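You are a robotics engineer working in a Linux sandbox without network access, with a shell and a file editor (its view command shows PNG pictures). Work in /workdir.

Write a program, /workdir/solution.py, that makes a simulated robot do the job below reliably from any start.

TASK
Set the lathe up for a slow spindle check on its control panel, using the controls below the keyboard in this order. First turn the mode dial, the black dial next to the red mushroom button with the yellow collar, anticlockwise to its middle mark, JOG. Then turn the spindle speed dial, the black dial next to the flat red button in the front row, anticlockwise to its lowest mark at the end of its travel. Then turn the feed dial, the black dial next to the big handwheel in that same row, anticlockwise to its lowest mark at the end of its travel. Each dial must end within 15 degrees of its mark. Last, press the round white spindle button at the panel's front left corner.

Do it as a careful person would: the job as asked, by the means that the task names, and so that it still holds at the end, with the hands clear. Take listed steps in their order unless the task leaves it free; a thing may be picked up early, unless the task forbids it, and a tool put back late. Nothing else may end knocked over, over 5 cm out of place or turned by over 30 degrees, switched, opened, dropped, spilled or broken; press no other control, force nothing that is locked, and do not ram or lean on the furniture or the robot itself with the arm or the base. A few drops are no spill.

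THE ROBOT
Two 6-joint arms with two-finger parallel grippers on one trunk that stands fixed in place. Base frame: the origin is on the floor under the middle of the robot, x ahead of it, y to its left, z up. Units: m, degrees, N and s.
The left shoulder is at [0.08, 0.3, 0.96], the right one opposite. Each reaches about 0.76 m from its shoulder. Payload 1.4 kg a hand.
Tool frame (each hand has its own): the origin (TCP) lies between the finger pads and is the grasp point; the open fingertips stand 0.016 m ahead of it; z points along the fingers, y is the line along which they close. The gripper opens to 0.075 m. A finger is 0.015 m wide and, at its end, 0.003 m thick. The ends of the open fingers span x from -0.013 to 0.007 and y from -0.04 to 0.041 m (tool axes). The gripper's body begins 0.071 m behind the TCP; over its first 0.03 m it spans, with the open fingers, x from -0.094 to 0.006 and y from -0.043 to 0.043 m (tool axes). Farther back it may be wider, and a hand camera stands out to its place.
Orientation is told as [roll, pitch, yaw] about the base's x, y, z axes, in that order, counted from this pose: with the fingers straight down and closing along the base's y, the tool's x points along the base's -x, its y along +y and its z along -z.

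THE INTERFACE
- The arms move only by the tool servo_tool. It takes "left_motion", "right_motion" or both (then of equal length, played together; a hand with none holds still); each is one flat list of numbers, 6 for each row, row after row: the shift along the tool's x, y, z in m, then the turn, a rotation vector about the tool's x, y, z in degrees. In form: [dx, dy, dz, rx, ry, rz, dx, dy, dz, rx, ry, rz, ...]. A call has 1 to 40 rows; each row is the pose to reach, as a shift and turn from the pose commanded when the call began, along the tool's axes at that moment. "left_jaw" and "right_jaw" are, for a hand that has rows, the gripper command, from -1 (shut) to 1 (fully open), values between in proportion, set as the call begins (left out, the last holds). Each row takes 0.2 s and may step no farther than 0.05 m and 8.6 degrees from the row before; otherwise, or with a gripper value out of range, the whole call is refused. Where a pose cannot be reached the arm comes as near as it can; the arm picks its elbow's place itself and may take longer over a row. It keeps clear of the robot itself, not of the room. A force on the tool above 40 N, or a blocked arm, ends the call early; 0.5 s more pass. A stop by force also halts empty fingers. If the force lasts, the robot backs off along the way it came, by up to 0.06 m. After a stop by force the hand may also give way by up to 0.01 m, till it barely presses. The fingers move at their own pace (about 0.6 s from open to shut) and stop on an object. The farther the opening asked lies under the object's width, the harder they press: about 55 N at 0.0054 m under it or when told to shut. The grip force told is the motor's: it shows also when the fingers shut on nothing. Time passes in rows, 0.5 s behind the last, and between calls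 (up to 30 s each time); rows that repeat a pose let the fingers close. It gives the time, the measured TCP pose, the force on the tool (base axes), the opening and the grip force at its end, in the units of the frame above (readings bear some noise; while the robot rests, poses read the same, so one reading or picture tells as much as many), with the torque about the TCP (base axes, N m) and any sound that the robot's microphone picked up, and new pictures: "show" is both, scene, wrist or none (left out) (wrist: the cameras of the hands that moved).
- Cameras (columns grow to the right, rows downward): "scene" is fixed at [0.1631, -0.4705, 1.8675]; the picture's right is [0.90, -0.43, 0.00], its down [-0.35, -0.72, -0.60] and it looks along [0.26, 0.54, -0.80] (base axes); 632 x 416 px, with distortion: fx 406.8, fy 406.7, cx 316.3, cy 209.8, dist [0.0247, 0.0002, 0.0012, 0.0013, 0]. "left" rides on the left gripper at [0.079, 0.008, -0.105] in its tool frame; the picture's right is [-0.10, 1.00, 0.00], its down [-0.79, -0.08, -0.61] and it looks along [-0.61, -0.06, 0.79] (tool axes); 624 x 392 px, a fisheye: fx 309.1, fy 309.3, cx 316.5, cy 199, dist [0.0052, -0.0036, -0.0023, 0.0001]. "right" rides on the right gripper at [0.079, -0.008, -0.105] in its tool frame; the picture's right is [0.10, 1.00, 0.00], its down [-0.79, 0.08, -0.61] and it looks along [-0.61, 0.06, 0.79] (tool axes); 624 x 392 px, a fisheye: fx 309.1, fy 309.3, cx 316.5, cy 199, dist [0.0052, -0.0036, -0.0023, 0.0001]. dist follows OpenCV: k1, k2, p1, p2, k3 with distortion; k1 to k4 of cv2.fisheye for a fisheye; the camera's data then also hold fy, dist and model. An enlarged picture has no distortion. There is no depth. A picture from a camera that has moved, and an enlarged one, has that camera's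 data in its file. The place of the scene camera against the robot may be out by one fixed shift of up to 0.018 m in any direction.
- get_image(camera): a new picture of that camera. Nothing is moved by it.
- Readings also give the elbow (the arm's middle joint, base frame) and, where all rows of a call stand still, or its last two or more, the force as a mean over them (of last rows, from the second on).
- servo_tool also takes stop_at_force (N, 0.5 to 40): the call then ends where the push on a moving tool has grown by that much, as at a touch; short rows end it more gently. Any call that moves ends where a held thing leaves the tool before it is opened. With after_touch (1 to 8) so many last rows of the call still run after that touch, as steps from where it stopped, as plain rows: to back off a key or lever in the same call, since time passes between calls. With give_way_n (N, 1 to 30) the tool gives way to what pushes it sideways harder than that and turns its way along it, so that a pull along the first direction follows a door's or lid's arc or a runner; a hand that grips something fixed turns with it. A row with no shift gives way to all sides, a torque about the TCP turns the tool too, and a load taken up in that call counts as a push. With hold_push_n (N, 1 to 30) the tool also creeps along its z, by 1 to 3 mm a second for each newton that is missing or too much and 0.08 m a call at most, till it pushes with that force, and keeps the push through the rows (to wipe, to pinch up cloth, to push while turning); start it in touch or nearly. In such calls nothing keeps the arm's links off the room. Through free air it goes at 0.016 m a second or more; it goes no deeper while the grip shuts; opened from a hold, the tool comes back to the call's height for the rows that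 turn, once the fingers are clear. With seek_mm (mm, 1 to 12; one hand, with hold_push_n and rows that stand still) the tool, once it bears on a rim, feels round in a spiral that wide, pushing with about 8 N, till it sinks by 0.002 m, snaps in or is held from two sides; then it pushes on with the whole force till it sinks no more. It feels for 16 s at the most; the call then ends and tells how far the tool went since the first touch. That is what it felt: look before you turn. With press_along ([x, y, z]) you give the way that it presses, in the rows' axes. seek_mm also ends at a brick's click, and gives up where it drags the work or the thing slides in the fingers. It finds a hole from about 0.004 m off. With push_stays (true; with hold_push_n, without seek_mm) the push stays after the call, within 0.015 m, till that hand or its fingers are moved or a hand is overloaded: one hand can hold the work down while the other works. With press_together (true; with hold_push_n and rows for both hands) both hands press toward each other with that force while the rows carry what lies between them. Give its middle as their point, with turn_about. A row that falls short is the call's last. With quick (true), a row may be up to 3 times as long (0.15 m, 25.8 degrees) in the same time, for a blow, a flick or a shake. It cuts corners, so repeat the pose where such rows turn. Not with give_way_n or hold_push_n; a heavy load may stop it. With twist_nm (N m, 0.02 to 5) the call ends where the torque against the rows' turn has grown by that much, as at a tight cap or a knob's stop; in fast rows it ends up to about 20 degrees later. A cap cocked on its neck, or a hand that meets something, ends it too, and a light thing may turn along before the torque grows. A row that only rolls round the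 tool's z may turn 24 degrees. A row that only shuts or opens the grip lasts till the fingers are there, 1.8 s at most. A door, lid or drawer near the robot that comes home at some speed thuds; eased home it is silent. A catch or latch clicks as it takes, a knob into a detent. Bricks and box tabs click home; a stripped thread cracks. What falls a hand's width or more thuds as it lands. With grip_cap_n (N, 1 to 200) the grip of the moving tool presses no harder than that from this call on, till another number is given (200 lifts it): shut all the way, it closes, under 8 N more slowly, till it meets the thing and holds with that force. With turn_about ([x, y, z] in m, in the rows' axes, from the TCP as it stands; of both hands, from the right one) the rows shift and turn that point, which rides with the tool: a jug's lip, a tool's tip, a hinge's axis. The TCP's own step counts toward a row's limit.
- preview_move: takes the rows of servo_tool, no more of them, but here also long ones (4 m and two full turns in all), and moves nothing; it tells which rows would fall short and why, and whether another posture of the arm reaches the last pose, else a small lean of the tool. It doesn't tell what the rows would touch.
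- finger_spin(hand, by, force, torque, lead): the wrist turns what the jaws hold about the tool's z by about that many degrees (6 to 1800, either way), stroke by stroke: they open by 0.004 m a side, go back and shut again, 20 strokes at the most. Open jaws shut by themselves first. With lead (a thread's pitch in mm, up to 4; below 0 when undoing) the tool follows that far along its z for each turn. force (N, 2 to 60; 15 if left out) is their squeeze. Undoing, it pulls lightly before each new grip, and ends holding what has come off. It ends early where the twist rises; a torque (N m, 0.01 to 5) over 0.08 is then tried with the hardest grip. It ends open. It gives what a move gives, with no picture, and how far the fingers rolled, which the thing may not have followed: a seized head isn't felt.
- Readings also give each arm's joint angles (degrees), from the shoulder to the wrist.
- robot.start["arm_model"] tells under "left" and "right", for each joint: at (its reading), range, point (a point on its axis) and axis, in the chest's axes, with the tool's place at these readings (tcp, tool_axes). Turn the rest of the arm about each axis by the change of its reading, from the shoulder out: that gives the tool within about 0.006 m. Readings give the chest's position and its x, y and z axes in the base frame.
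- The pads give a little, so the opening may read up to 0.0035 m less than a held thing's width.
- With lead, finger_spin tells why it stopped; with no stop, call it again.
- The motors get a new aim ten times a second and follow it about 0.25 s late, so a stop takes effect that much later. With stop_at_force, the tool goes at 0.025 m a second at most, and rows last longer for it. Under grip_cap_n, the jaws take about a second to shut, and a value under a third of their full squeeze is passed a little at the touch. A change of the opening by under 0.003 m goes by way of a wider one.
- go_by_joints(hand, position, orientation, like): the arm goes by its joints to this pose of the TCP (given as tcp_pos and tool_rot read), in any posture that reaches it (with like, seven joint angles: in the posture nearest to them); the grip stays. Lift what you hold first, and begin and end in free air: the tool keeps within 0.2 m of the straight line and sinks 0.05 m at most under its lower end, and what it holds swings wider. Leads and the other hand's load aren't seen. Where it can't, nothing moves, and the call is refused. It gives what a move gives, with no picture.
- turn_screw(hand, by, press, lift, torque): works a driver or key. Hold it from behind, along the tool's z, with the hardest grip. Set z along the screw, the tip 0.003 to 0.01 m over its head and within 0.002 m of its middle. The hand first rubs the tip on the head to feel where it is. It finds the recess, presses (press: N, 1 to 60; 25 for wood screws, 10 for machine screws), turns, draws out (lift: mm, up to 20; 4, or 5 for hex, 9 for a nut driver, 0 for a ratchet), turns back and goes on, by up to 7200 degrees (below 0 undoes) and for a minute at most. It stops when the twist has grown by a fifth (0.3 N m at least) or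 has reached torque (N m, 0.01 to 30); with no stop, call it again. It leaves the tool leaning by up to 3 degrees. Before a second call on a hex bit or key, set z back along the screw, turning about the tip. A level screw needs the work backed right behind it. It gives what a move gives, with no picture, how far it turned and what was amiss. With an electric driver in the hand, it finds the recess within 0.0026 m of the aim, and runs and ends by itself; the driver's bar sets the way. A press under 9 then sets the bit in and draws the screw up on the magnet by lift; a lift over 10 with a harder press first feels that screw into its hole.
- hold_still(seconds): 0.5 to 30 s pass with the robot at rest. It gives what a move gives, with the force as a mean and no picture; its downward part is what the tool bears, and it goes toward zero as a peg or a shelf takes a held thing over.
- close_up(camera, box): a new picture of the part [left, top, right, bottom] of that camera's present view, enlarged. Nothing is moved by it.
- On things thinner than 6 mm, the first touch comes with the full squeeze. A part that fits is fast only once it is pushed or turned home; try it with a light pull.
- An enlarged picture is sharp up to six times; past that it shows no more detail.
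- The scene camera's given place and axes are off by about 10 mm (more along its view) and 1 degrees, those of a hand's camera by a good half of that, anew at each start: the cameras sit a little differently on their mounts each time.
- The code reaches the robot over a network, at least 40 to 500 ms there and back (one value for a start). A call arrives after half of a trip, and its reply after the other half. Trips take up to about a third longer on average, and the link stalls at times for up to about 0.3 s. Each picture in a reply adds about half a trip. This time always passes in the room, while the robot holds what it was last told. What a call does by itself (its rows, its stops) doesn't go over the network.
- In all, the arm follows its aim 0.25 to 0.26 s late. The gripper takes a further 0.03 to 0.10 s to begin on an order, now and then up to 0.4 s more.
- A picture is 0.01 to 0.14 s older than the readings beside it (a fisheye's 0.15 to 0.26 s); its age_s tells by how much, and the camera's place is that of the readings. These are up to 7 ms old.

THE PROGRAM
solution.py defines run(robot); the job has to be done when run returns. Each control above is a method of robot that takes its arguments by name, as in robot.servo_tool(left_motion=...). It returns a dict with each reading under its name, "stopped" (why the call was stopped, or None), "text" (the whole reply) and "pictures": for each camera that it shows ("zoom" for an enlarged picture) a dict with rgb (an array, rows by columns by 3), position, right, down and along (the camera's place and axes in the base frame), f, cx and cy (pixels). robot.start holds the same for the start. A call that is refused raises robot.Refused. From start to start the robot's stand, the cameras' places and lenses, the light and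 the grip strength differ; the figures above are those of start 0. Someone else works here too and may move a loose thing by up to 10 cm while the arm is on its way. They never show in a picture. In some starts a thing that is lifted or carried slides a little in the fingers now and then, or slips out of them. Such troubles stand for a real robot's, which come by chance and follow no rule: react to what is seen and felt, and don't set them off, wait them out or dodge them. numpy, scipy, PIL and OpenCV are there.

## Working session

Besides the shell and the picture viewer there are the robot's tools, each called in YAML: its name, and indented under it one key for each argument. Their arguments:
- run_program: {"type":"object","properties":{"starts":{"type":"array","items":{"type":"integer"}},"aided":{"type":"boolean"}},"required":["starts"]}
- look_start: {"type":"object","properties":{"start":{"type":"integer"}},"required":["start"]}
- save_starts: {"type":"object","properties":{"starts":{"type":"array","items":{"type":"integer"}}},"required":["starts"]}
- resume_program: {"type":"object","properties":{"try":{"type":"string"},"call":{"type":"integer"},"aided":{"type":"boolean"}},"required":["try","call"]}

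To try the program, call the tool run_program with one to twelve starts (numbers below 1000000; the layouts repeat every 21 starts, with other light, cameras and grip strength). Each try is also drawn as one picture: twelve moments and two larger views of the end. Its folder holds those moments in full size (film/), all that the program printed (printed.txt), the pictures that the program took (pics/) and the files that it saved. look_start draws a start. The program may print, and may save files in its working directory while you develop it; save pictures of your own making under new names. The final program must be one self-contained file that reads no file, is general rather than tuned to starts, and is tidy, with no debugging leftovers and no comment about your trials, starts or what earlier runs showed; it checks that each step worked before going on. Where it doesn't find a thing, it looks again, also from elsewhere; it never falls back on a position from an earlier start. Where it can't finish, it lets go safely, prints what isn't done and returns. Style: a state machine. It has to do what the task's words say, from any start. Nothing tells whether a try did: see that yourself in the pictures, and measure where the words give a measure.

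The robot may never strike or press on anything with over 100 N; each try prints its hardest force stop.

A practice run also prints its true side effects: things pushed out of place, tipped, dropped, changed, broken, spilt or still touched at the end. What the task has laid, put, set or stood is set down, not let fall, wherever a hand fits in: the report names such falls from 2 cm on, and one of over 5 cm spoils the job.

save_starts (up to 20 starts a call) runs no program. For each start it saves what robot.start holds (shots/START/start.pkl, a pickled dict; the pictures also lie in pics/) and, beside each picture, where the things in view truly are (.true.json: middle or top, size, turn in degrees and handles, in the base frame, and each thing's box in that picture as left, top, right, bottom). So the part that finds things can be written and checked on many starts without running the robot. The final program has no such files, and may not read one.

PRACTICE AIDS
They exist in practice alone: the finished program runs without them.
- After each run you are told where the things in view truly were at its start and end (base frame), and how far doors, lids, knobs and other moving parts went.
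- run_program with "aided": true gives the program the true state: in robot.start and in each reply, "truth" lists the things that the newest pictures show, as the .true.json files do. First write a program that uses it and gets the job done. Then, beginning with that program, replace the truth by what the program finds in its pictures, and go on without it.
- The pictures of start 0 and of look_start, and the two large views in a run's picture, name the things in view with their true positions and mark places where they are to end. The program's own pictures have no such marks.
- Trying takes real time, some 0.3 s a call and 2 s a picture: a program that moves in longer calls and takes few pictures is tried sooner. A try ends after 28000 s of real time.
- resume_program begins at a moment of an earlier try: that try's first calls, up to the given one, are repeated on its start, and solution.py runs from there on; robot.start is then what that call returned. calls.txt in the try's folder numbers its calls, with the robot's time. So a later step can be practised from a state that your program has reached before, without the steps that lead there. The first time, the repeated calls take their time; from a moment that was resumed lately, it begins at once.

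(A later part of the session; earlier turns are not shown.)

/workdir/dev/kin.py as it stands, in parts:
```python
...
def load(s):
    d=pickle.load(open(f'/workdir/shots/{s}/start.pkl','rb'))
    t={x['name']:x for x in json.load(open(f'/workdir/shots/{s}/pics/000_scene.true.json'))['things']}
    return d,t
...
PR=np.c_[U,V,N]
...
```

run_program:
  starts: [14,22]
  aided: true

```text
start 14: the program ran to its end; ended at 1 s after 6 calls; force stops 0; side effects: none; picture: runs/004_start14/film.png
truly, at the start (base frame, m): mode dial middle [0.63, 0.065, 1.147], turned to 120.0 degrees (shut 0.0, open 120.0); spindle speed dial middle [0.587, 0.001, 1.121], turned to 120.0 degrees (shut 0.0, open 120.0); feed dial middle [0.602, -0.066, 1.12], turned to 60.0 degrees (shut 0.0, open 120.0); spindle button middle [0.559, 0.119, 1.113], slid to -0.0 (shut 0.0, open 0.003); route card middle [0.283, -0.325, 0.72], turned -37.0 degrees; ink pad middle [0.413, -0.414, 0.728], turned -45.0 degrees; marker pen middle [0.251, -0.456, 0.729], turned -51.0 degrees; white wiper cloth middle [0.526, -0.565, 0.723], its own corners [[0.368, -0.58, 0.725], [0.533, -0.721, 0.723], [0.677, -0.554, 0.724], [0.511, -0.413, 0.723]], 100% lying open; jog handwheel middle [0.628, -0.137, 1.122], turned to 0.0 degrees (shut 0.0, open 360.0); work tray middle [0.166, -0.541, 0.731], turned -45.0 degrees; feed hold button middle [0.573, 0.061, 1.113], slid to -0.0 (shut 0.0, open 0.003); emergency stop middle [0.602, 0.128, 1.152], slid to 0.0 (shut 0.0, open 0.007); air gun middle [0.742, -0.203, 1.03], turned 14.0 degrees; cycle start button middle [0.684, -0.2, 1.133], slid to -0.0 (shut 0.0, open 0.003); air gun trigger middle [0.741, -0.204, 1.055], turned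 to -0.0 degrees (shut 0.0, open 5.0); work lamp switch middle [0.686, -0.137, 1.15], turned to 90.0 degrees (shut 0.0, open 90.0)
truly, at the end (base frame, m): mode dial middle [0.63, 0.065, 1.147], turned to 120.0 degrees (shut 0.0, open 120.0); spindle speed dial middle [0.587, 0.001, 1.121], turned to 120.0 degrees (shut 0.0, open 120.0); feed dial middle [0.602, -0.066, 1.12], turned to 60.0 degrees (shut 0.0, open 120.0); spindle button middle [0.559, 0.119, 1.113], slid to -0.0 (shut 0.0, open 0.003); route card middle [0.283, -0.325, 0.72], turned -37.0 degrees; ink pad middle [0.413, -0.414, 0.728], turned -45.0 degrees; marker pen middle [0.251, -0.456, 0.729], turned -51.0 degrees; white wiper cloth middle [0.526, -0.565, 0.723], its own corners [[0.368, -0.58, 0.725], [0.533, -0.721, 0.723], [0.677, -0.554, 0.724], [0.511, -0.413, 0.723]], 100% lying open; jog handwheel middle [0.628, -0.137, 1.122], turned to 0.0 degrees (shut 0.0, open 360.0); work tray middle [0.166, -0.541, 0.731], turned -45.0 degrees; feed hold button middle [0.573, 0.061, 1.113], slid to -0.0 (shut 0.0, open 0.003); emergency stop middle [0.602, 0.128, 1.152], slid to 0.0 (shut 0.0, open 0.007); air gun middle [0.742, -0.203, 1.03], turned 14.0 degrees; cycle start button middle [0.684, -0.2, 1.133], slid to -0.0 (shut 0.0, open 0.003); air gun trigger middle [0.741, -0.204, 1.055], turned to -0.0 degrees (shut 0.0, open 5.0); work lamp switch middle [0.686, -0.137, 1.15], turned to 90.0 degrees (shut 0.0, open 90.0)
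truly, parts that move: mode dial turns from 0 (shut) to 120 (open) degrees: 120 at the start, 120 to 120 on the way, 120 at the end; spindle speed dial turns from 0 (shut) to 120 (open) degrees: 120 at the start, 120 to 120 on the way, 120 at the end; feed dial turns from 0 (shut) to 120 (open) degrees: 60 at the start, 60 to 60 on the way, 60 at the end; spindle button slides from 0 (shut) to 3 (open) mm: -0 at the start, -0 to -0 on the way, -0 at the end; jog handwheel turns from 0 (shut) to 360 (open) degrees: 0 at the start, 0 to 0 on the way, 0 at the end; feed hold button slides from 0 (shut) to 3 (open) mm: -0 at the start, -0 to -0 on the way, -0 at the end; emergency stop slides from 0 (shut) to 7 (open) mm: 0 at the start, 0 to 0 on the way, 0 at the end; cycle start button slides from 0 (shut) to 3 (open) mm: -0 at the start, -0 to -0 on the way, -0 at the end
2.54 times; it has an f, cx and cy of its own {'position': array([ 0.0087, -0.4202,  1.8288]), 'right': array([ 0.7376, -0.6753,  0.    ]), 'down': array([-0.4033, -0.4405, -0.802 ]), 'along': array([ 0.5416,  0.5916, -0.5973]), 'f': 1410.3, 'cx': 21.0, 'cy': 21.8, 'age_s': 0.116, 'rgb': (415, 632, 3)}
6.92 times; it has an f, cx and cy of its own {'position': array([ 0.0087, -0.4202,  1.8288]), 'right': array([ 0.7376, -0.6753,  0.    ]), 'down': array([-0.4033, -0.4405, -0.802 ]), 'along': array([ 0.5416,  0.5916, -0.5973]), 'f': 3836.0, 'cx': -474.9, 'cy': -483.8, 'age_s': 0.1, 'rgb': (415, 632, 3)}
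1.77 times; it has an f, cx and cy of its own {'position': array([0.3157, 0.3085, 0.9976]), 'right': array([ 0.0971,  0.9952, -0.0078]), 'down': array([ 0.7938, -0.0727,  0.6038]), 'along': array([ 0.6004, -0.0648, -0.7971]), 'f': 547.1, 'cx': 315.4, 'cy': 309.6, 'age_s': 0.232, 'rgb': (624, 624, 3)}
left hand would fall short: row 2 (row 2: joint 4 at its end (1 is at the shoulder); short by 0.484 m and 0.0 degrees; no clear posture reaches the last pose from here)

start 22: the program ran to its end; ended at 1 s after 6 calls; force stops 0; side effects: none; picture: runs/004_start22/film.png
truly, at the start (base frame, m): mode dial middle [0.63, -0.005, 1.147], turned to 120.0 degrees (shut 0.0, open 120.0); spindle speed dial middle [0.587, -0.07, 1.121], turned to 120.0 degrees (shut 0.0, open 120.0); feed dial middle [0.602, -0.136, 1.12], turned to 60.0 degrees (shut 0.0, open 120.0); spindle button middle [0.559, 0.049, 1.113], slid to -0.0 (shut 0.0, open 0.003); route card middle [0.283, -0.396, 0.72], turned -37.0 degrees; ink pad middle [0.413, -0.485, 0.728], turned -45.0 degrees; marker pen middle [0.251, -0.527, 0.729], turned -51.0 degrees; jog handwheel middle [0.628, -0.208, 1.122], turned to 0.0 degrees (shut 0.0, open 360.0); air gun middle [0.742, -0.274, 1.03], turned 14.0 degrees; cycle start button middle [0.684, -0.27, 1.133], slid to -0.0 (shut 0.0, open 0.003); metal sleeve middle [0.173, -0.583, 0.759], turned -45.0 degrees; air gun trigger middle [0.741, -0.275, 1.055], turned to -0.0 degrees (shut 0.0, open 5.0); white wiper cloth middle [0.526, -0.636, 0.723], its own corners [[0.368, -0.65, 0.725], [0.533, -0.791, 0.723], [0.677, -0.624, 0.724], [0.511, -0.483, 0.723]], 100% lying open; work lamp switch middle [0.686, -0.208, 1.15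], turned to 90.0 degrees (shut 0.0, open 90.0); feed hold button middle [0.573, -0.009, 1.113], slid to -0.0 (shut 0.0, open 0.003); emergency stop middle [0.602, 0.058, 1.152], slid to 0.0 (shut 0.0, open 0.007)
truly, at the end (base frame, m): mode dial middle [0.63, -0.005, 1.147], turned to 120.0 degrees (shut 0.0, open 120.0); spindle speed dial middle [0.587, -0.07, 1.121], turned to 120.0 degrees (shut 0.0, open 120.0); feed dial middle [0.602, -0.136, 1.12], turned to 60.0 degrees (shut 0.0, open 120.0); spindle button middle [0.559, 0.049, 1.113], slid to -0.0 (shut 0.0, open 0.003); route card middle [0.283, -0.396, 0.72], turned -37.0 degrees; ink pad middle [0.413, -0.485, 0.728], turned -45.0 degrees; marker pen middle [0.251, -0.527, 0.729], turned -51.0 degrees; jog handwheel middle [0.628, -0.208, 1.122], turned to 0.0 degrees (shut 0.0, open 360.0); air gun middle [0.742, -0.274, 1.03], turned 14.0 degrees; cycle start button middle [0.684, -0.27, 1.133], slid to -0.0 (shut 0.0, open 0.003); metal sleeve middle [0.173, -0.583, 0.759], turned -45.0 degrees; air gun trigger middle [0.741, -0.275, 1.055], turned to -0.0 degrees (shut 0.0, open 5.0); white wiper cloth middle [0.526, -0.636, 0.723], its own corners [[0.368, -0.65, 0.725], [0.533, -0.791, 0.723], [0.677, -0.624, 0.724], [0.511, -0.483, 0.723]], 100% lying open; work lamp switch middle [0.686, -0.208, 1.15], turned to 90.0 degrees (shut 0.0, open 90.0); feed hold button middle [0.573, -0.009, 1.113], slid to -0.0 (shut 0.0, open 0.003); emergency stop middle [0.602, 0.058, 1.152], slid to 0.0 (shut 0.0, open 0.007)
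truly, parts that move: mode dial turns from 0 (shut) to 120 (open) degrees: 120 at the start, 120 to 120 on the way, 120 at the end; spindle speed dial turns from 0 (shut) to 120 (open) degrees: 120 at the start, 120 to 120 on the way, 120 at the end; feed dial turns from 0 (shut) to 120 (open) degrees: 60 at the start, 60 to 60 on the way, 60 at the end; spindle button slides from 0 (shut) to 3 (open) mm: -0 at the start, -0 to -0 on the way, -0 at the end; jog handwheel turns from 0 (shut) to 360 (open) degrees: 0 at the start, 0 to 0 on the way, 0 at the end; cycle start button slides from 0 (shut) to 3 (open) mm: -0 at the start, -0 to -0 on the way, -0 at the end; air gun trigger turns from 0 (shut) to 5 (open) degrees: -0 at the start, -0 to -0 on the way, -0 at the end; work lamp switch turns from 0 (shut) to 90 (open) degrees: 90 at the start, 90 to 90 on the way, 90 at the end
2.08 times; it has an f, cx and cy of its own {'position': array([0.4967, 0.5532, 1.8372]), 'right': array([-0.9927,  0.1206,  0.    ]), 'down': array([ 0.0798,  0.6567, -0.7499]), 'along': array([-0.0904, -0.7444, -0.6615]), 'f': 1153.5, 'cx': 554.3, 'cy': 59.8, 'age_s': 0.105, 'rgb': (415, 632, 3)}
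6.92 times; it has an f, cx and cy of its own {'position': array([0.4967, 0.5532, 1.8372]), 'right': array([-0.9927,  0.1206,  0.    ]), 'down': array([ 0.0798,  0.6567, -0.7499]), 'along': array([-0.0904, -0.7444, -0.6615]), 'f': 3836.0, 'cx': 1057.5, 'cy': -153.2, 'age_s': 0.084, 'rgb': (415, 632, 3)}
1.77 times; it has an f, cx and cy of its own {'position': array([0.3174, 0.3071, 0.9904]), 'right': array([ 0.1092,  0.994 , -0.0024]), 'down': array([ 0.7834, -0.0846,  0.6157]), 'along': array([ 0.6117, -0.0691, -0.788 ]), 'f': 547.1, 'cx': 315.4, 'cy': 309.6, 'age_s': 0.177, 'rgb': (624, 624, 3)}
left hand would fall short: row 2 (row 2: joint 4 at its end (1 is at the shoulder); short by 0.475 m and 0.0 degrees; no clear posture reaches the last pose from here)
```

```bash
cd /workdir; ls runs/004_start14 runs/004_start14/pics; cat runs/004_start14/calls.txt; cat > dev/mont.py <<'E'
import sys
from PIL import Image
out=sys.argv[1]; cols=int(sys.argv[2]); fs=sys.argv[3:]
ims=[Image.open(f).convert('RGB') for f in fs]
w=max(i.width for i in ims);h=max(i.height for i in ims)
W=Image.new('RGB',(w*cols,h*((len(ims)+cols-1)//cols)))
for k,i in enumerate(ims): W.paste(i,((k%cols)*w,(k//cols)*h))
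W.save(out)
E
python3 dev/mont.py dev/a.png 2 runs/004_start14/pics/00[1-4]*zoom*.png runs/004_start22/pics/00[1-4]*zoom*.png
```

```text
runs/004_start14:
calls.txt
film
film.png
pics
printed.txt
solution.py

runs/004_start14/pics:
000_left.json
000_left.png
000_right.json
000_right.png
000_scene.json
000_scene.png
001_zoom.json
001_zoom.png
002_zoom.json
002_zoom.png
003_zoom.json
003_zoom.png
004_zoom.json
004_zoom.png
005_zoom.json
005_zoom.png
1 0.1 s close_up
2 0.3 s close_up
3 0.5 s close_up
4 0.6 s close_up
5 0.8 s close_up
6 0.9 s preview_move
```

View /workdir/dev/a.png

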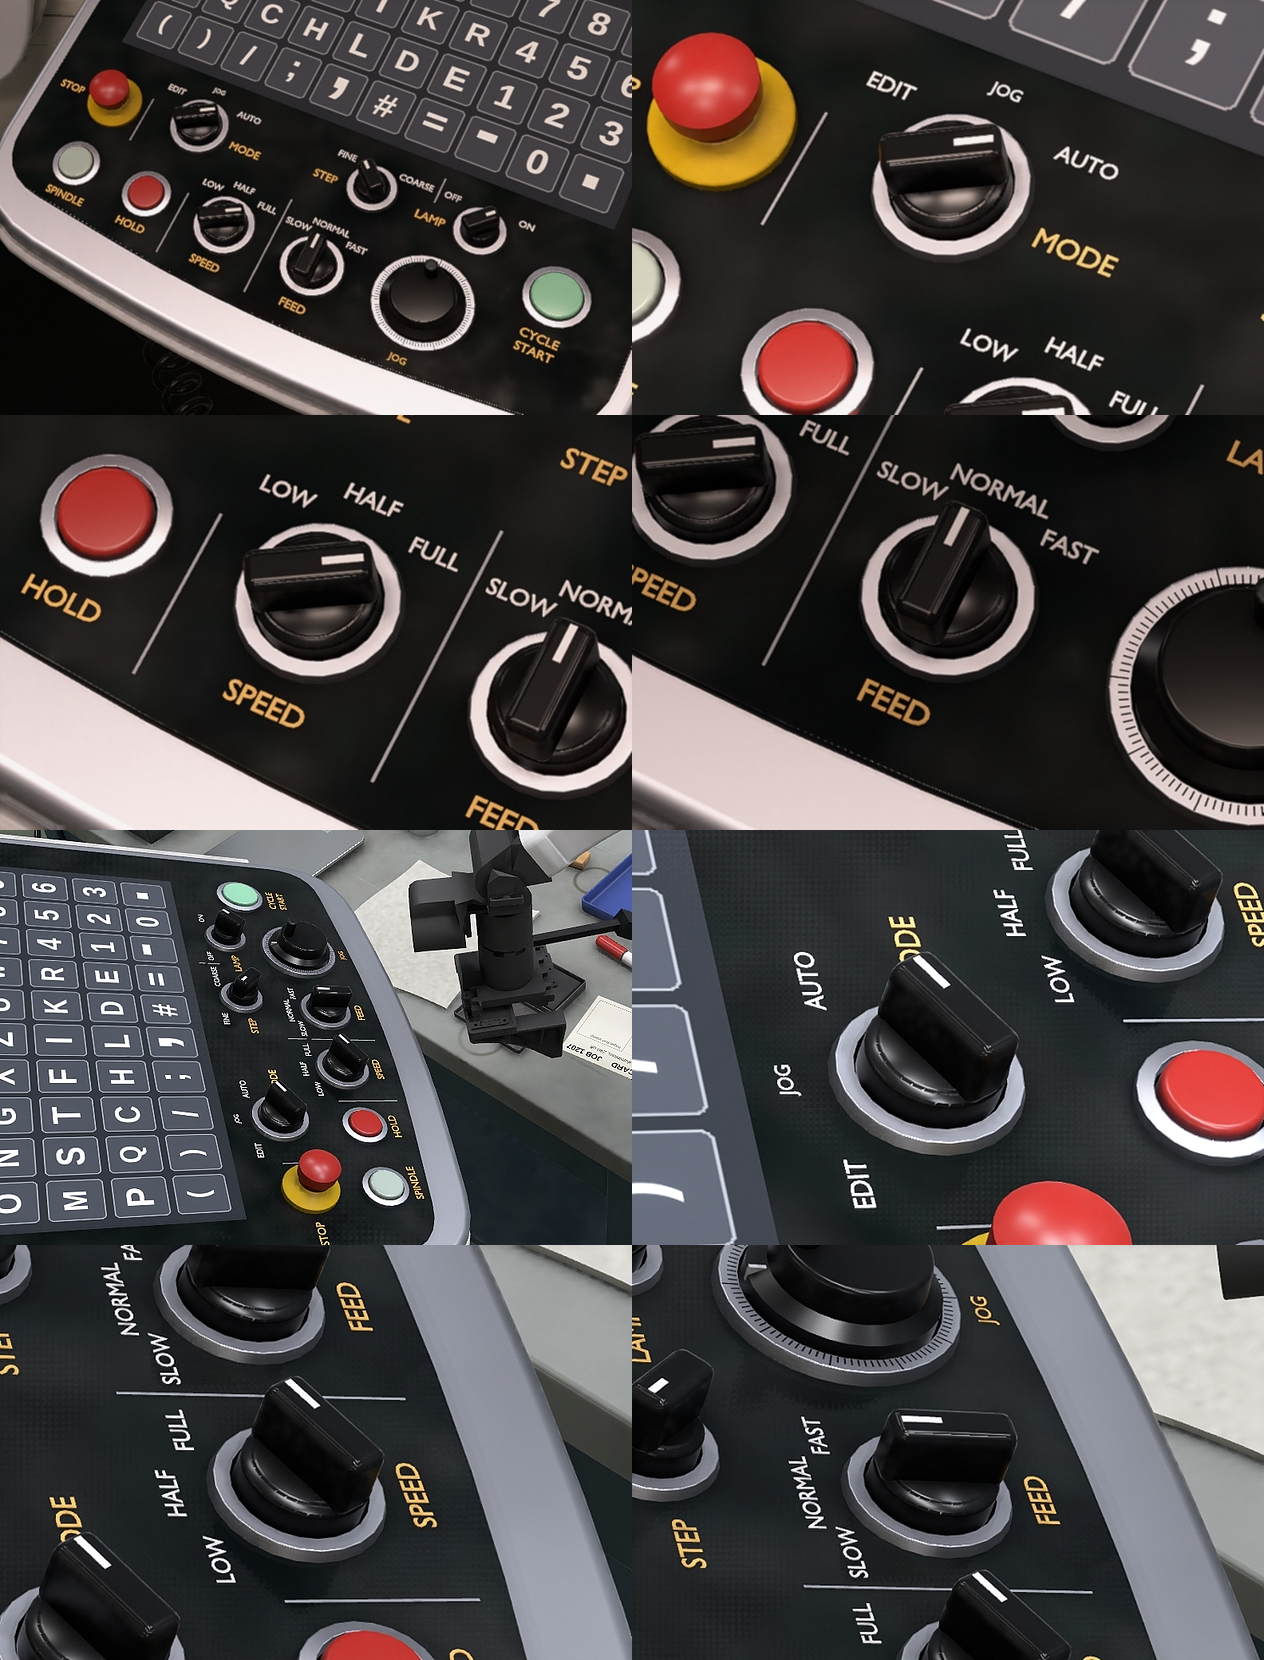

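```bash
cd /workdir; cat > dev/lib0.py <<'E'
import numpy as np, json, pickle
from scipy.spatial.transform import Rotation as Rot
tilt,yaw=np.radians(25),np.radians(14.3)
N=np.array([-np.sin(tilt)*np.cos(yaw),-np.sin(tilt)*np.sin(yaw),np.cos(tilt)])
U=np.array([np.sin(yaw),-np.cos(yaw),0]); V=np.cross(N,U)
R0=np.diag([-1.,1,-1])
def tool(phi,alpha):
    b=np.sin(np.radians(phi))*U+np.cos(np.radians(phi))*V
    z=-N*np.cos(np.radians(alpha))+b*np.sin(np.radians(alpha))
    y=np.cross(N,b)
    return np.c_[np.cross(y,z),y,z]
def rpy(r): return Rot.from_euler('xyz',r,degrees=True).as_matrix()@R0
class X:
    def __init__(s,robot):
        s.r=robot; s.last=robot.start; s.log=[]; s.n=0
        s.cmd={h:s.pose(h) for h in ('left','right')}
    def pose(s,h): return np.array(s.last[h+'_tcp_pos']),rpy(s.last[h+'_tool_rot'])
    def rec(s,tag,r):
        if 'left_tcp_pos' in r or 'right_tcp_pos' in r: s.last={**s.last,**r}
        s.log.append((tag,{k:v for k,v in r.items() if k not in('pictures','truth')},{h:s.cmd[h] for h in s.cmd},{c:{k:v for k,v in p.items()} for c,p in r.get('pictures',{}).items()}))
        return r
    def save(s): pickle.dump(s.log,open('log.pkl','wb'))
    def path(s,h,poses,tag='',**kw):
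        p0,R0_=s.cmd[h]; rows=[]
        for p,R in poses: rows+=list(R0_.T@(p-p0))+list(np.degrees(Rot.from_matrix(R0_.T@R).as_rotvec()))
        r=s.r.servo_tool(**{h+'_motion':[float(x) for x in rows]},**kw)
        s.cmd[h]=poses[-1]; s.rec(tag,r)
        p,R=s.pose(h)
        print(tag,'t',r['time'],'err',np.round((p-s.cmd[h][0])*1000,1),np.round(np.degrees(Rot.from_matrix(R@s.cmd[h][1].T).as_rotvec()),1),'F',r[h+'_ft_force'],'M',r[h+'_moment'],'q',r[h+'_joint angles'],'w',r[h+'_gripper_width'],r[h+'_grasp_force'],r['stopped'])
        extra=[l for l in r['text'].split('\n') if not l.startswith(('left_','right_','time','chest'))]
        if extra: print('   ',extra)
        return r
    def go(s,h,p,R,tag='',step=0.03,ang=6,hold=1,**kw):
        p0,Ra=s.cmd[h]; w=Rot.from_matrix(Ra.T@R).as_rotvec()
        n=int(max(1,np.ceil(np.linalg.norm(p-p0)/step),np.ceil(np.degrees(np.linalg.norm(w))/ang)))
        poses=[(p0+(p-p0)*k/n,Ra@Rot.from_rotvec(w*k/n).as_matrix()) for k in range(1,n+1)]
        return s.path(h,poses+[poses[-1]]*hold,tag,**kw)
    def settle(s,h,p,R,tag='',n=2,**kw):
        for k in range(n):
            pm,Rm=s.pose(h); pc,Rc=s.cmd[h]
            r=s.go(h,pc+(p-pm),R@Rm.T@Rc,tag+'_s%d'%k,step=0.01,ang=2,**(kw if k==n-1 else {}))
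        return r
    def zoom(s,cam,box,tag=''):
        return s.rec(tag,s.r.close_up(camera=cam,box=[int(x) for x in box]))
    def zoom_at(s,p,w,tag=''):
        P=s.r.start['pictures']['scene']
        d=np.array(p)-P['position']; z=d@P['along']
        c=np.array([P['cx']+P['f']*(d@P['right'])/z,P['cy']+P['f']*(d@P['down'])/z])
        w=w*P['f']/z
        return s.zoom('scene',[max(0,c[0]-w),max(0,c[1]-w*.66),min(631,c[0]+w),min(415,c[1]+w*.66)],tag)
E
cat > dev/e1.py <<'E'
def run(robot):
    t={x['name']:x for x in robot.start['truth']}
    x=X(robot)
    o=np.array(t['mode dial']['pivot'])
    try:
        for u,v in [(-.04,-.03),(.06,-.03),(.16,-.03),(.25,-.03)]:
            x.zoom_at(o+u*U+v*V,0.10,'map')
        x.zoom_at(o+.1*U+.06*V,0.27,'map')
        h='left'
        x.go(h,np.array([0.40,0.3,1.05]),rpy([0,-35,0]),'up')
        x.go(h,np.array([0.45,0.25,1.26]),rpy([0,-60,-10]),'up2',show='both')
        x.go(h,o+0.16*N-0.03*V-0.02*U,tool(30,48),'look',show='both')
        x.settle(h,o+0.16*N-0.03*V-0.02*U,tool(30,48),'look',show='both')
        x.zoom(h,[112,0,512,391],'look')
        x.go(h,o+0.09*N,tool(30,53),'hover30')
        x.settle(h,o+0.09*N,tool(30,53),'hover30',show='both')
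        x.go(h,o+0.07*N,tool(0,55),'hover0')
        x.settle(h,o+0.07*N,tool(0,55),'hover0',show='both')
        x.go(h,o+0.07*N,tool(30,53),'hover30')
        x.go(h,o+0.07*N,tool(60,55),'hover60',left_jaw=-0.2)
        x.settle(h,o+0.07*N,tool(60,55),'hover60',show='both')
        x.zoom(h,[162,20,462,320],'hover60')
        x.zoom_at(o+0.05*N,0.16,'hover60')
        x.go(h,o+0.14*N,tool(50,53),'away',left_jaw=-1,hold=4,show='wrist')
        x.zoom(h,[250,100,370,220],'shut')
        x.zoom_at(o+0.17*N,0.16,'away')
    finally:
        x.save()
E
cat dev/lib0.py dev/e1.py > solution.py
```

```text
(no output)
```

run_program:
  starts: [14]
  aided: true

```text
start 14: the program ran to its end; ended at 36 s after 26 calls; force stops 0; side effects: none; picture: runs/005_start14/film.png
truly, at the start (base frame, m): mode dial middle [0.63, 0.065, 1.147], turned to 120.0 degrees (shut 0.0, open 120.0); spindle speed dial middle [0.587, 0.001, 1.121], turned to 120.0 degrees (shut 0.0, open 120.0); feed dial middle [0.602, -0.066, 1.12], turned to 60.0 degrees (shut 0.0, open 120.0); spindle button middle [0.559, 0.119, 1.113], slid to -0.0 (shut 0.0, open 0.003); route card middle [0.283, -0.325, 0.72], turned -37.0 degrees; ink pad middle [0.413, -0.414, 0.728], turned -45.0 degrees; marker pen middle [0.251, -0.456, 0.729], turned -51.0 degrees; white wiper cloth middle [0.526, -0.565, 0.723], its own corners [[0.368, -0.58, 0.725], [0.533, -0.721, 0.723], [0.677, -0.554, 0.724], [0.511, -0.413, 0.723]], 100% lying open; jog handwheel middle [0.628, -0.137, 1.122], turned to 0.0 degrees (shut 0.0, open 360.0); work tray middle [0.166, -0.541, 0.731], turned -45.0 degrees; feed hold button middle [0.573, 0.061, 1.113], slid to -0.0 (shut 0.0, open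 0.003); emergency stop middle [0.602, 0.128, 1.152], slid to 0.0 (shut 0.0, open 0.007); air gun middle [0.742, -0.203, 1.03], turned 14.0 degrees; cycle start button middle [0.684, -0.2, 1.133], slid to -0.0 (shut 0.0, open 0.003); air gun trigger middle [0.741, -0.204, 1.055], turned to -0.0 degrees (shut 0.0, open 5.0); work lamp switch middle [0.686, -0.137, 1.15], turned to 90.0 degrees (shut 0.0, open 90.0)
truly, at the end (base frame, m): mode dial middle [0.63, 0.065, 1.147], turned to 120.0 degrees (shut 0.0, open 120.0); spindle speed dial middle [0.587, 0.001, 1.121], turned to 120.0 degrees (shut 0.0, open 120.0); feed dial middle [0.602, -0.066, 1.12], turned to 60.0 degrees (shut 0.0, open 120.0); spindle button middle [0.559, 0.119, 1.113], slid to -0.0 (shut 0.0, open 0.003); emergency stop middle [0.602, 0.128, 1.152], slid to 0.0 (shut 0.0, open 0.007); feed hold button middle [0.573, 0.061, 1.113], slid to -0.0 (shut 0.0, open 0.003); route card middle [0.283, -0.325, 0.72], turned -37.0 degrees; ink pad middle [0.413, -0.414, 0.728], turned -45.0 degrees; marker pen middle [0.251, -0.456, 0.729], turned -51.0 degrees; jog step dial middle [0.667, -0.063, 1.15], turned to 0.0 degrees (shut 0.0, open 90.0); white wiper cloth middle [0.526, -0.565, 0.723], its own corners [[0.368, -0.58, 0.725], [0.533, -0.721, 0.723], [0.677, -0.554, 0.724], [0.511, -0.413, 0.723]], 100% lying open; jog handwheel middle [0.628, -0.137, 1.122], turned to 0.0 degrees (shut 0.0, open 360.0); work tray middle [0.166, -0.541, 0.731], turned -45.0 degrees; air gun middle [0.742, -0.203, 1.03], turned 14.0 degrees; work lamp switch middle [0.686, -0.137, 1.15], turned to 90.0 degrees (shut 0.0, open 90.0); cycle start button middle [0.684, -0.2, 1.133], slid to -0.0 (shut 0.0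, open 0.003)
truly, parts that move: mode dial turns from 0 (shut) to 120 (open) degrees: 120 at the start, 120 to 120 on the way, 120 at the end; spindle speed dial turns from 0 (shut) to 120 (open) degrees: 120 at the start, 120 to 120 on the way, 120 at the end; feed dial turns from 0 (shut) to 120 (open) degrees: 60 at the start, 60 to 60 on the way, 60 at the end; spindle button slides from 0 (shut) to 3 (open) mm: -0 at the start, -0 to -0 on the way, -0 at the end; jog handwheel turns from 0 (shut) to 360 (open) degrees: 0 at the start, 0 to 0 on the way, 0 at the end; feed hold button slides from 0 (shut) to 3 (open) mm: -0 at the start, -0 to -0 on the way, -0 at the end; emergency stop slides from 0 (shut) to 7 (open) mm: 0 at the start, 0 to 0 on the way, 0 at the end; cycle start button slides from 0 (shut) to 3 (open) mm: -0 at the start, -0 to -0 on the way, -0 at the end
 [0.03, 0.09, 0.0] q [28.1, 43.4, 0.0, 19.0, 43.3, 107.3, -7.5] w 0.075 0.1 None
    ["left joints allow a turn about the tool's z of: [110.0, -120.0]"]
hover30_s1 t 16.4 err [-61.4 133.1 -31.6] [-7.1  8.9  2.8] F [-7.8, 5.8, -9.3] M [-0.1, -0.1, -0.04] q [30.1, 35.2, 0.0, 29.5, 37.8, 109.2, -7.6] w 0.075 0.1 None
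    ["left joints allow a turn about the tool's z of: [110.0, -120.0]"]
hover0 t 18.5 err [-79.2 117.2 -50. ] [-5.7 10.7  2.4] F [-2.7, 0.7, -5.2] M [0.01, -0.04, -0.01] q [25.7, 8.9, 0.0, 79.4, 29.9, 128.1, 21.1] w 0.075 0.0 None
    ["left joints allow a turn about the tool's z of: [140.0, -90.0]"]
hover0_s0 t 22.4 err [-65.1 131.4 -55.5] [-5.8 11.2  3. ] F [6.2, -2.5, 1.0] M [0.02, 0.06, -0.05] q [33.1, 47.8, 0.0, 19.0, 38.6, 137.0, 11.4] w 0.075 0.1 None
    ['left hand out of reach, approached as far as the arm can: row 16 (row 16: the arm is stretched; short by 0.005 m and 0.0 degrees)', "left joints allow a turn about the tool's z of: [0.0, 0.0]"]
hover0_s1 t 23.8 err [-66.9 134.5 -33.8] [-7.2  8.8  2.8] F [-3.5, 3.2, -1.8] M [-0.11, -0.1, -0.05] q [35.3, 46.4, 0.0, 17.5, 38.3, 138.7, 11.1] w 0.075 0.1 None
    ["left joints allow a turn about the tool's z of: [0.0, -100.0]"]
hover30 t 25.9 err [-78.9 120.6 -50.5] [-6.6 10.2  3.2] F [-1.2, 0.7, -5.2] M [-0.08, -0.13, 0.07] q [16.8, 3.4, 0.0, 85.9, 24.4, 96.4, -1.0] w 0.075 0.0 None
    ["left joints allow a turn about the tool's z of: [110.0, -120.0]"]
hover60 t 28.0 err [-83.5 121.7 -37.7] [-7.1  9.1  3.1] F [-3.2, -0.4, -4.4] M [-0.03, -0.06, 0.06] q [7.6, 5.4, 0.0, 80.2, 30.8, 64.0, -23.3] w 0.0298 0.1 None
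    ["left joints allow a turn about the tool's z of: [90.0, -140.0]"]
hover60_s0 t 31.8 err [-76.4 137.3 -44.6] [-7.1 10.8  2.9] F [-0.1, 0.9, 0.4] M [-0.02, 0.07, -0.04] q [20.2, 44.4, 0.0, 16.3, 51.6, 75.8, -27.6] w 0.0298 0.1 None
    ['left hand out of reach, approached as far as the arm can: row 16 (row 16: the arm is stretched; short by 0.006 m and 0.0 degrees)', "left joints allow a turn about the tool's z of: [10.0, 0.0]"]
hover60_s1 t 33.0 err [-74.  136.8 -39. ] [-7.3  9.7  2.8] F [2.8, -0.4, 1.5] M [0.04, 0.07, -0.03] q [22.7, 42.6, 0.0, 18.8, 48.4, 78.9, -27.6] w 0.0298 0.0 None
    ["left joints allow a turn about the tool's z of: [90.0, 0.0]"]
away t 36.1 err [-74.1 132.5 -44.4] [-6.6 10.5  3. ] F [-5.7, 0.7, -7.1] M [0.0, -0.09, 0.03] q [10.8, 7.4, 0.0, 62.2, 47.0, 75.1, -15.9] w 0.0001 41.1 None
    ["left joints allow a turn about the tool's z of: [100.0, -130.0]"]
```

```bash
cd /workdir; head -c 2500 runs/005_start14/printed.txt; ls runs/005_start14 runs/005_start14/pics | grep -v json | tr '\n' ' '
```

```text
up t 2.9 err [-1.1  0.2 -5.2] [ 0.2  1.  -0.2] F [0.4, -0.7, -1.1] M [0.01, 0.01, -0.03] q [0.0, -5.9, 0.0, 99.2, 52.7, 90.1, -0.2] w 0.075 0.1 None
    ["left joints allow a turn about the tool's z of: [120.0, -120.0]"]
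up2 t 5.3 err [-0.7  3.  -1.3] [-0.2 -0.4  0.5] F [-2.8, 0.8, -5.1] M [-0.01, -0.07, 0.08] q [5.7, 4.9, 0.0, 49.1, 65.7, 86.6, -1.8] w 0.075 0.0 None
    ["left joints allow a turn about the tool's z of: [120.0, -120.0]"]
look t 7.3 err [-22.   45.6 -10.5] [-2.3  3.9  1. ] F [1.1, -0.6, 1.1] M [-0.03, 0.1, -0.01] q [29.2, 31.1, 0.0, 17.0, 66.3, 108.5, -1.7] w 0.075 0.1 None
    ["left hand out of reach, approached as far as the arm can: row 6 (row 6: the arm can't take that pose from this posture; short by 0.02 m and 1.0 degrees)", "left joints allow a turn about the tool's z of: [110.0, -120.0]"]
look_s0 t 8.2 err [-40.8  89.5 -19.8] [-4.5  7.   2. ] F [2.5, -1.0, 1.2] M [-0.01, 0.09, -0.01] q [29.3, 31.1, 0.0, 17.5, 64.9, 108.9, -2.1] w 0.075 0.2 None
    ["left hand out of reach, approached as far as the arm can: row 1 (row 1: the arm can't take that pose from this posture; short by 0.006 m and 0.0 degrees)", "left joints allow a turn about the tool's z of: [110.0, -120.0]"]
look_s1 t 9.0 err [-61.9 131.6 -14.5] [-8.   7.7  2.6] F [-2.2, 1.9, -1.6] M [-0.13, -0.1, -0.02] q [29.7, 30.4, 0.0, 17.0, 63.5, 109.1, -2.1] w 0.075 0.0 None
    ["left hand out of reach, approached as far as the arm can: row 1 (row 1: the arm can't take that pose from this posture; short by 0.007 m and 0.0 degrees)", "left joints allow a turn about the tool's z of: [110.0, -120.0]"]
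hover30 t 10.9 err [-77.1 121.7 -50. ] [-5.5 11.1  3.2] F [-0.6, 0.1, -2.9] M [0.04, 0.03, 0.01] q [17.5, 4.3, 0.0, 79.7, 30.9, 97.4, -1.5] w 0.075 0.0 None
    ["left joints allow a turn about the tool's z of: [110.0, -120.0]"]
hover30_s0 t 14.9 err [-58.  130.2 -54.7] [-5.7 11.5  3.2] F [5.8, -2.6, 1.2] M [0.03, 0.09, 0.0] q [28.1, 43.4, 0.0, 19.0, 43.3, 107.3, -7.5] w 0.075 0.1 None
    ["left joints allow a turn about the tool's z of: [110.0, -120.0]"]
hover30_s1 t 16.4 err [-61.4 133.1 -31.6] [-7.1  8.9  2.8] F [-7.8, 5.8, -9.3] M [-0.1, -0.1, -0.04] q [30.1, 35.2, 0.0, 29.5, 37.8, 109.2, -7.6] w 0.075 0.1 None
    ["left joints allow a turn about the tool's z of: [110.0, -120.0]"]
hover0 t 18.5 err [-79.2 117.2 -50. ] [-5.7 10.7  2.4] F [-2.7, 0.7, -5.2] M [0.01, -0.04, -0.01] q [25.7, 8.9, 0.0, 79.4, 29.9, 128.1, 21.1] w 0.075 0.0 None
    ["left joints allow a turn about the truns/005_start14: calls.txt film film.png log.pkl pics printed.txt solution.py  runs/005_start14/pics: 000_left.png 000_right.png 000_scene.png 001_zoom.png 002_zoom.png 003_zoom.png 004_zoom.png 005_zoom.png 007_left.png 007_scene.png 008_left.png 008_scene.png 010_left.png 010_scene.png 011_zoom.png 015_left.png 015_scene.png 019_left.png 019_scene.png 024_left.png 024_scene.png 025_zoom.png 026_zoom.png 027_left.png 028_zoom.png 029_zoom.png 
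```

```bash
cd /workdir; P=runs/005_start14/pics; python3 dev/mont.py dev/a.png 3 $P/007_left.png $P/010_left.png $P/015_left.png $P/019_left.png $P/024_left.png $P/027_left.png $P/019_scene.png $P/024_scene.png $P/026_zoom.png;  python3 dev/mont.py dev/b.png 3 $P/025_zoom.png $P/028_zoom.png $P/029_zoom.png
```

```text
(no output)
```

View /workdir/dev/a.png

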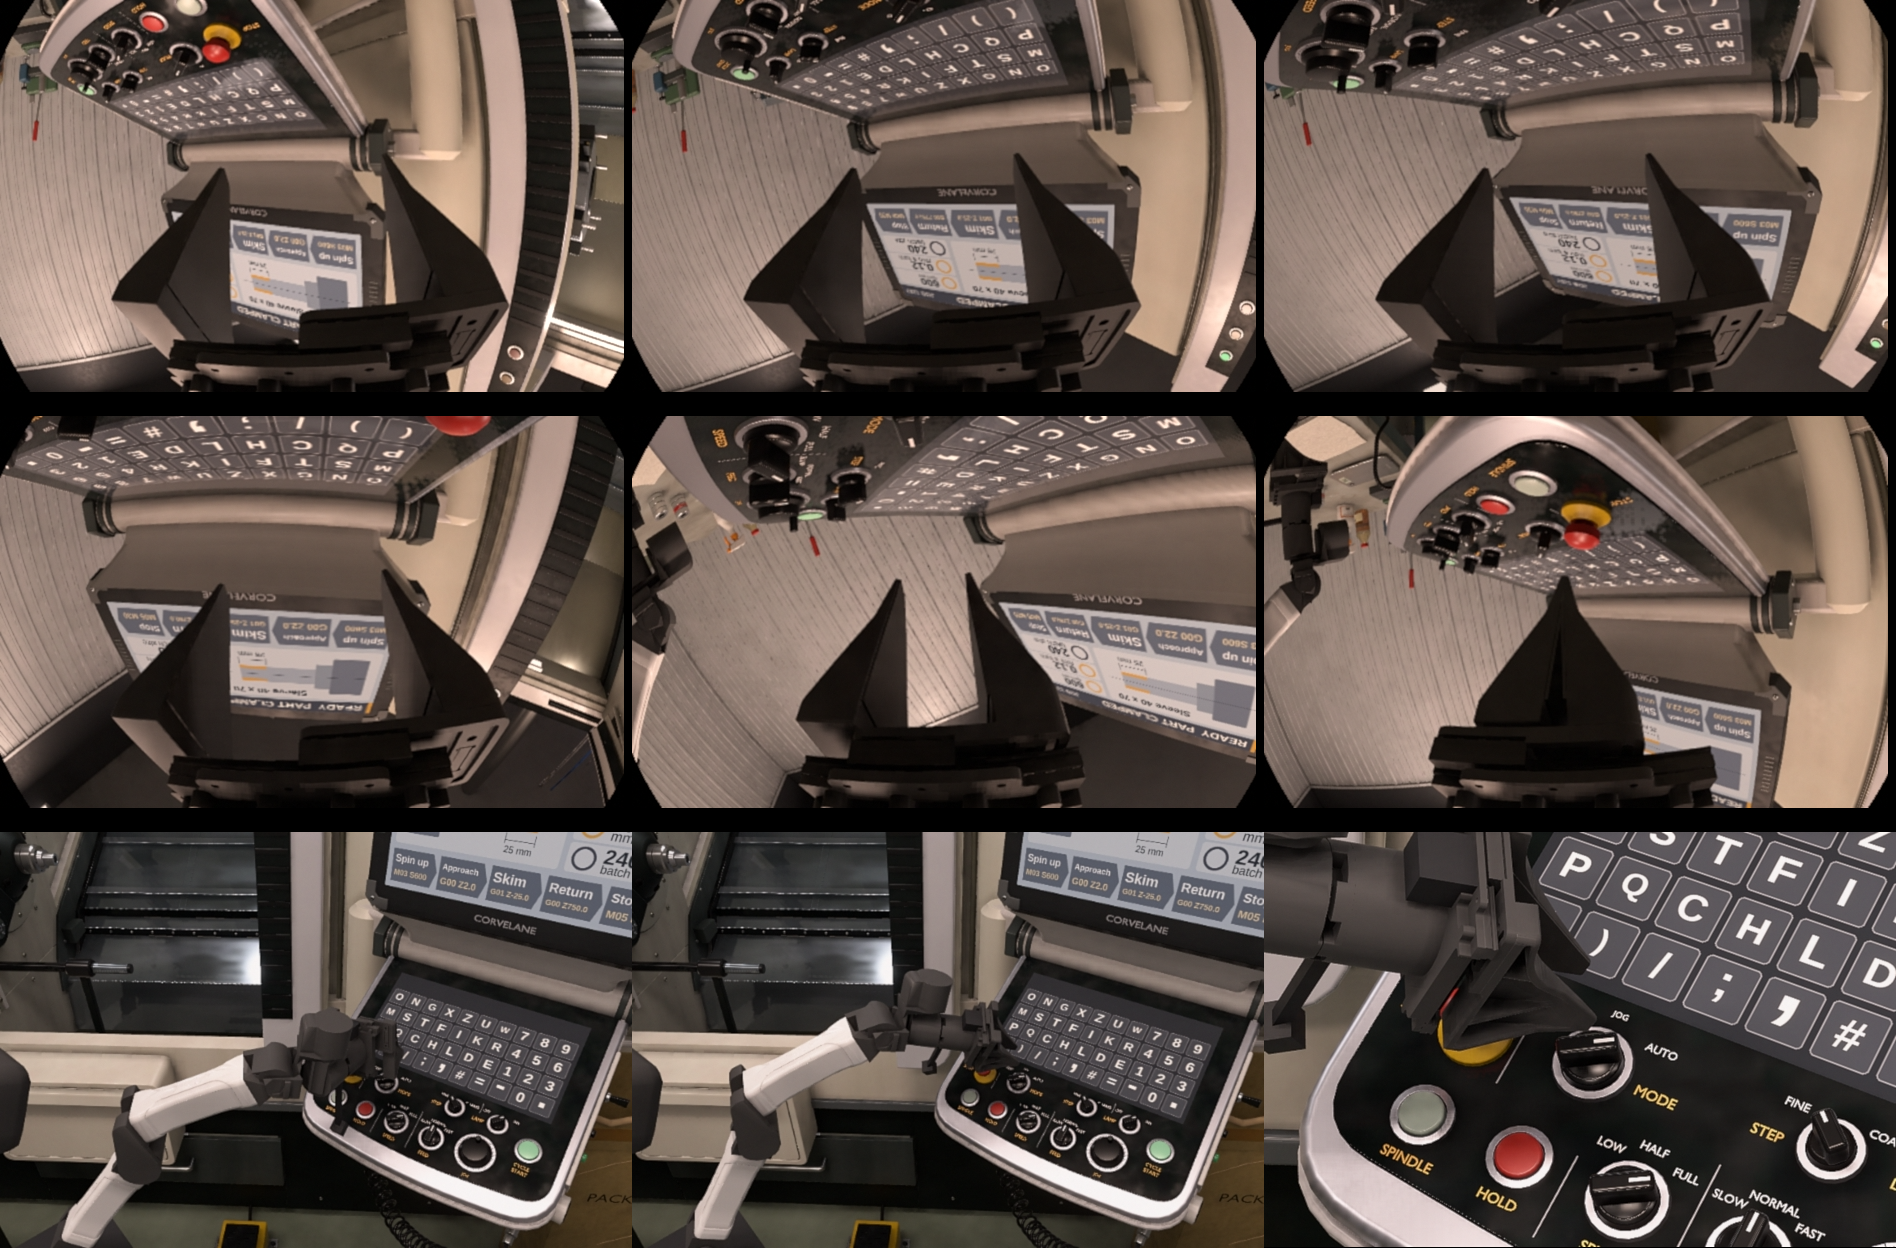

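View /workdir/dev/b.png

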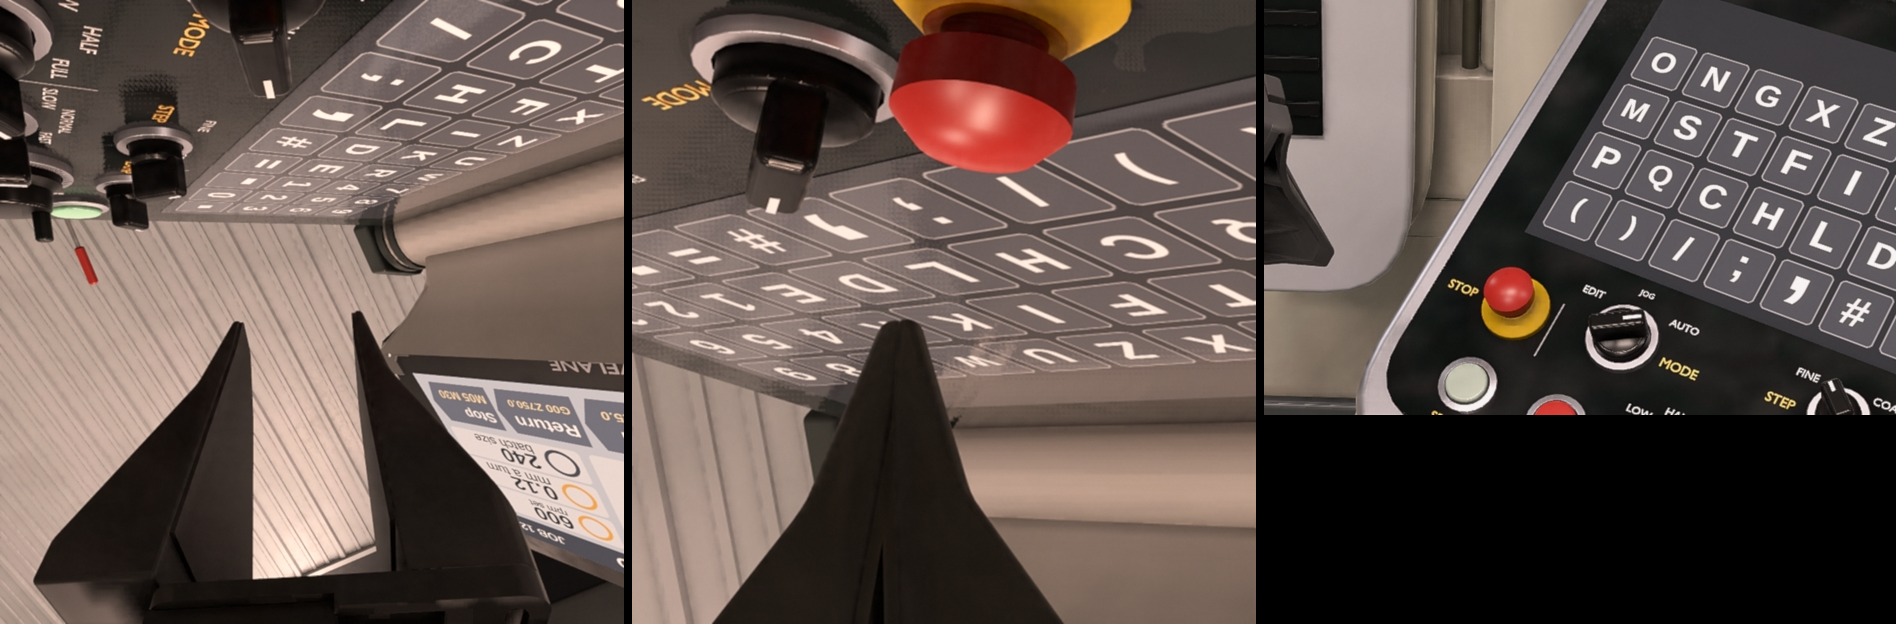

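```bash
cd /workdir; cat > dev/pics.py <<'E'
import json,numpy as np,cv2
from PIL import Image
def rd(path):
    d=json.load(open(path[:-4]+'.json')); 
    for k in ('position','right','down','along','dist'):
        if k in d: d[k]=np.array(d[k])
    d['rgb']=np.array(Image.open(path).convert('RGB')); return d
def camR(p):
    R=np.c_[p['right'],p['down'],p['along']]; u,_,v=np.linalg.svd(R); return u@v
def proj(p,X):
    x=X[...,0]/X[...,2]; y=X[...,1]/X[...,2]; m=p.get('model'); d=p.get('dist')
    if m=='fisheye':
        r=np.hypot(X[...,0],X[...,1])+1e-12; th=np.arctan2(r,X[...,2]); t2=th*th
        k=th*(1+t2*(d[0]+t2*(d[1]+t2*(d[2]+t2*d[3]))))/r; x=X[...,0]*k;y=X[...,1]*k
    elif m=='radial':
        r2=x*x+y*y;k=1+r2*(d[0]+r2*(d[1]+r2*d[4])); x,y=x*k+2*d[2]*x*y+d[3]*(r2+2*x*x),y*k+d[2]*(r2+2*y*y)+2*d[3]*x*y
    return np.stack([p['cx']+p['f']*x,p['cy']+p.get('fy',p['f'])*y],-1)
def ortho(p,R,t,box,res,h=0):
    u=np.arange(box[0],box[1],res);v=np.arange(box[3],box[2],-res)
    G=np.stack(list(np.meshgrid(u,v))+[np.full((len(v),len(u)),h)],-1)
    X=G@R.T+t; q=proj(p,X).astype(np.float32); q[X[...,2]<0.01]=-10
    return cv2.remap(p['rgb'],q[...,0],q[...,1],cv2.INTER_CUBIC), (q[...,0]>1)&(q[...,0]<p['rgb'].shape[1]-2)&(q[...,1]>1)&(q[...,1]<p['rgb'].shape[0]-2)
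E
cat > dev/o1.py <<'E'
from pics import *
from kin import *
P=[rd(f'/workdir/runs/005_start14/pics/00{i}_zoom.png') for i in (5,1,2,3,4)]
p=rd('/workdir/runs/004_start14/pics/001_zoom.png')
obj=np.array([[-70,-65,6],[-10,-65,6],[270,-18,6],[0,0,2.5],[52,-63,2.5],[120,-65,2.5],[196,-57,2.5],[210,5,2.5]])/1000
img=np.array([[75,160],[146,191],[557,294],[199.5,126],[223.5,225],[312,266],[423,302],[480,230]],float)
o=np.array([0.6345,0.066,1.137])
C=camR(p); R=C.T@PR; t=C.T@(o-p['position'])
f=lambda x:(proj(p,obj@(Rot.from_rotvec(x[:3]).as_matrix()@R).T+t+x[3:])-img).ravel()
s=least_squares(f,np.zeros(6)); print(s.x,s.fun.round(1))
R=Rot.from_rotvec(s.x[:3]).as_matrix()@R;t=t+s.x[3:]
box=(-.14,.36,-.16,.26);res=0.0003
W=None
for p in P:
    im,m=ortho(p,R,t,box,res)
    if W is None: W=im
    W[m]=im[m]
for u in np.arange(-.1,.36,.05): cv2.putText(W,'%d'%round(u*1000),(int((u-box[0])/res),20),0,0.6,(0,255,255)); cv2.line(W,(int((u-box[0])/res),0),(int((u-box[0])/res),40),(0,255,255))
for v in np.arange(-.15,.26,.05): cv2.putText(W,'%d'%round(v*1000),(0,int((box[3]-v)/res)),0,0.6,(0,255,255)); cv2.line(W,(0,int((box[3]-v)/res)),(40,int((box[3]-v)/res)),(0,255,255))
Image.fromarray(W).save('a.png'); np.savez('pose14.npz',R=R,t=t)
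E
cd dev; python3 o1.py
```

```text
[-0.00610368  0.01368129 -0.00125464 -0.00084186 -0.01045233  0.0046779 ] [ 0.2  0.9 -0.5  0.4  0.1  0.7 -0.2 -0.7  0.6 -0.7 -0.2 -0.6  0.1 -0.8
 -0.1  0.6]
```

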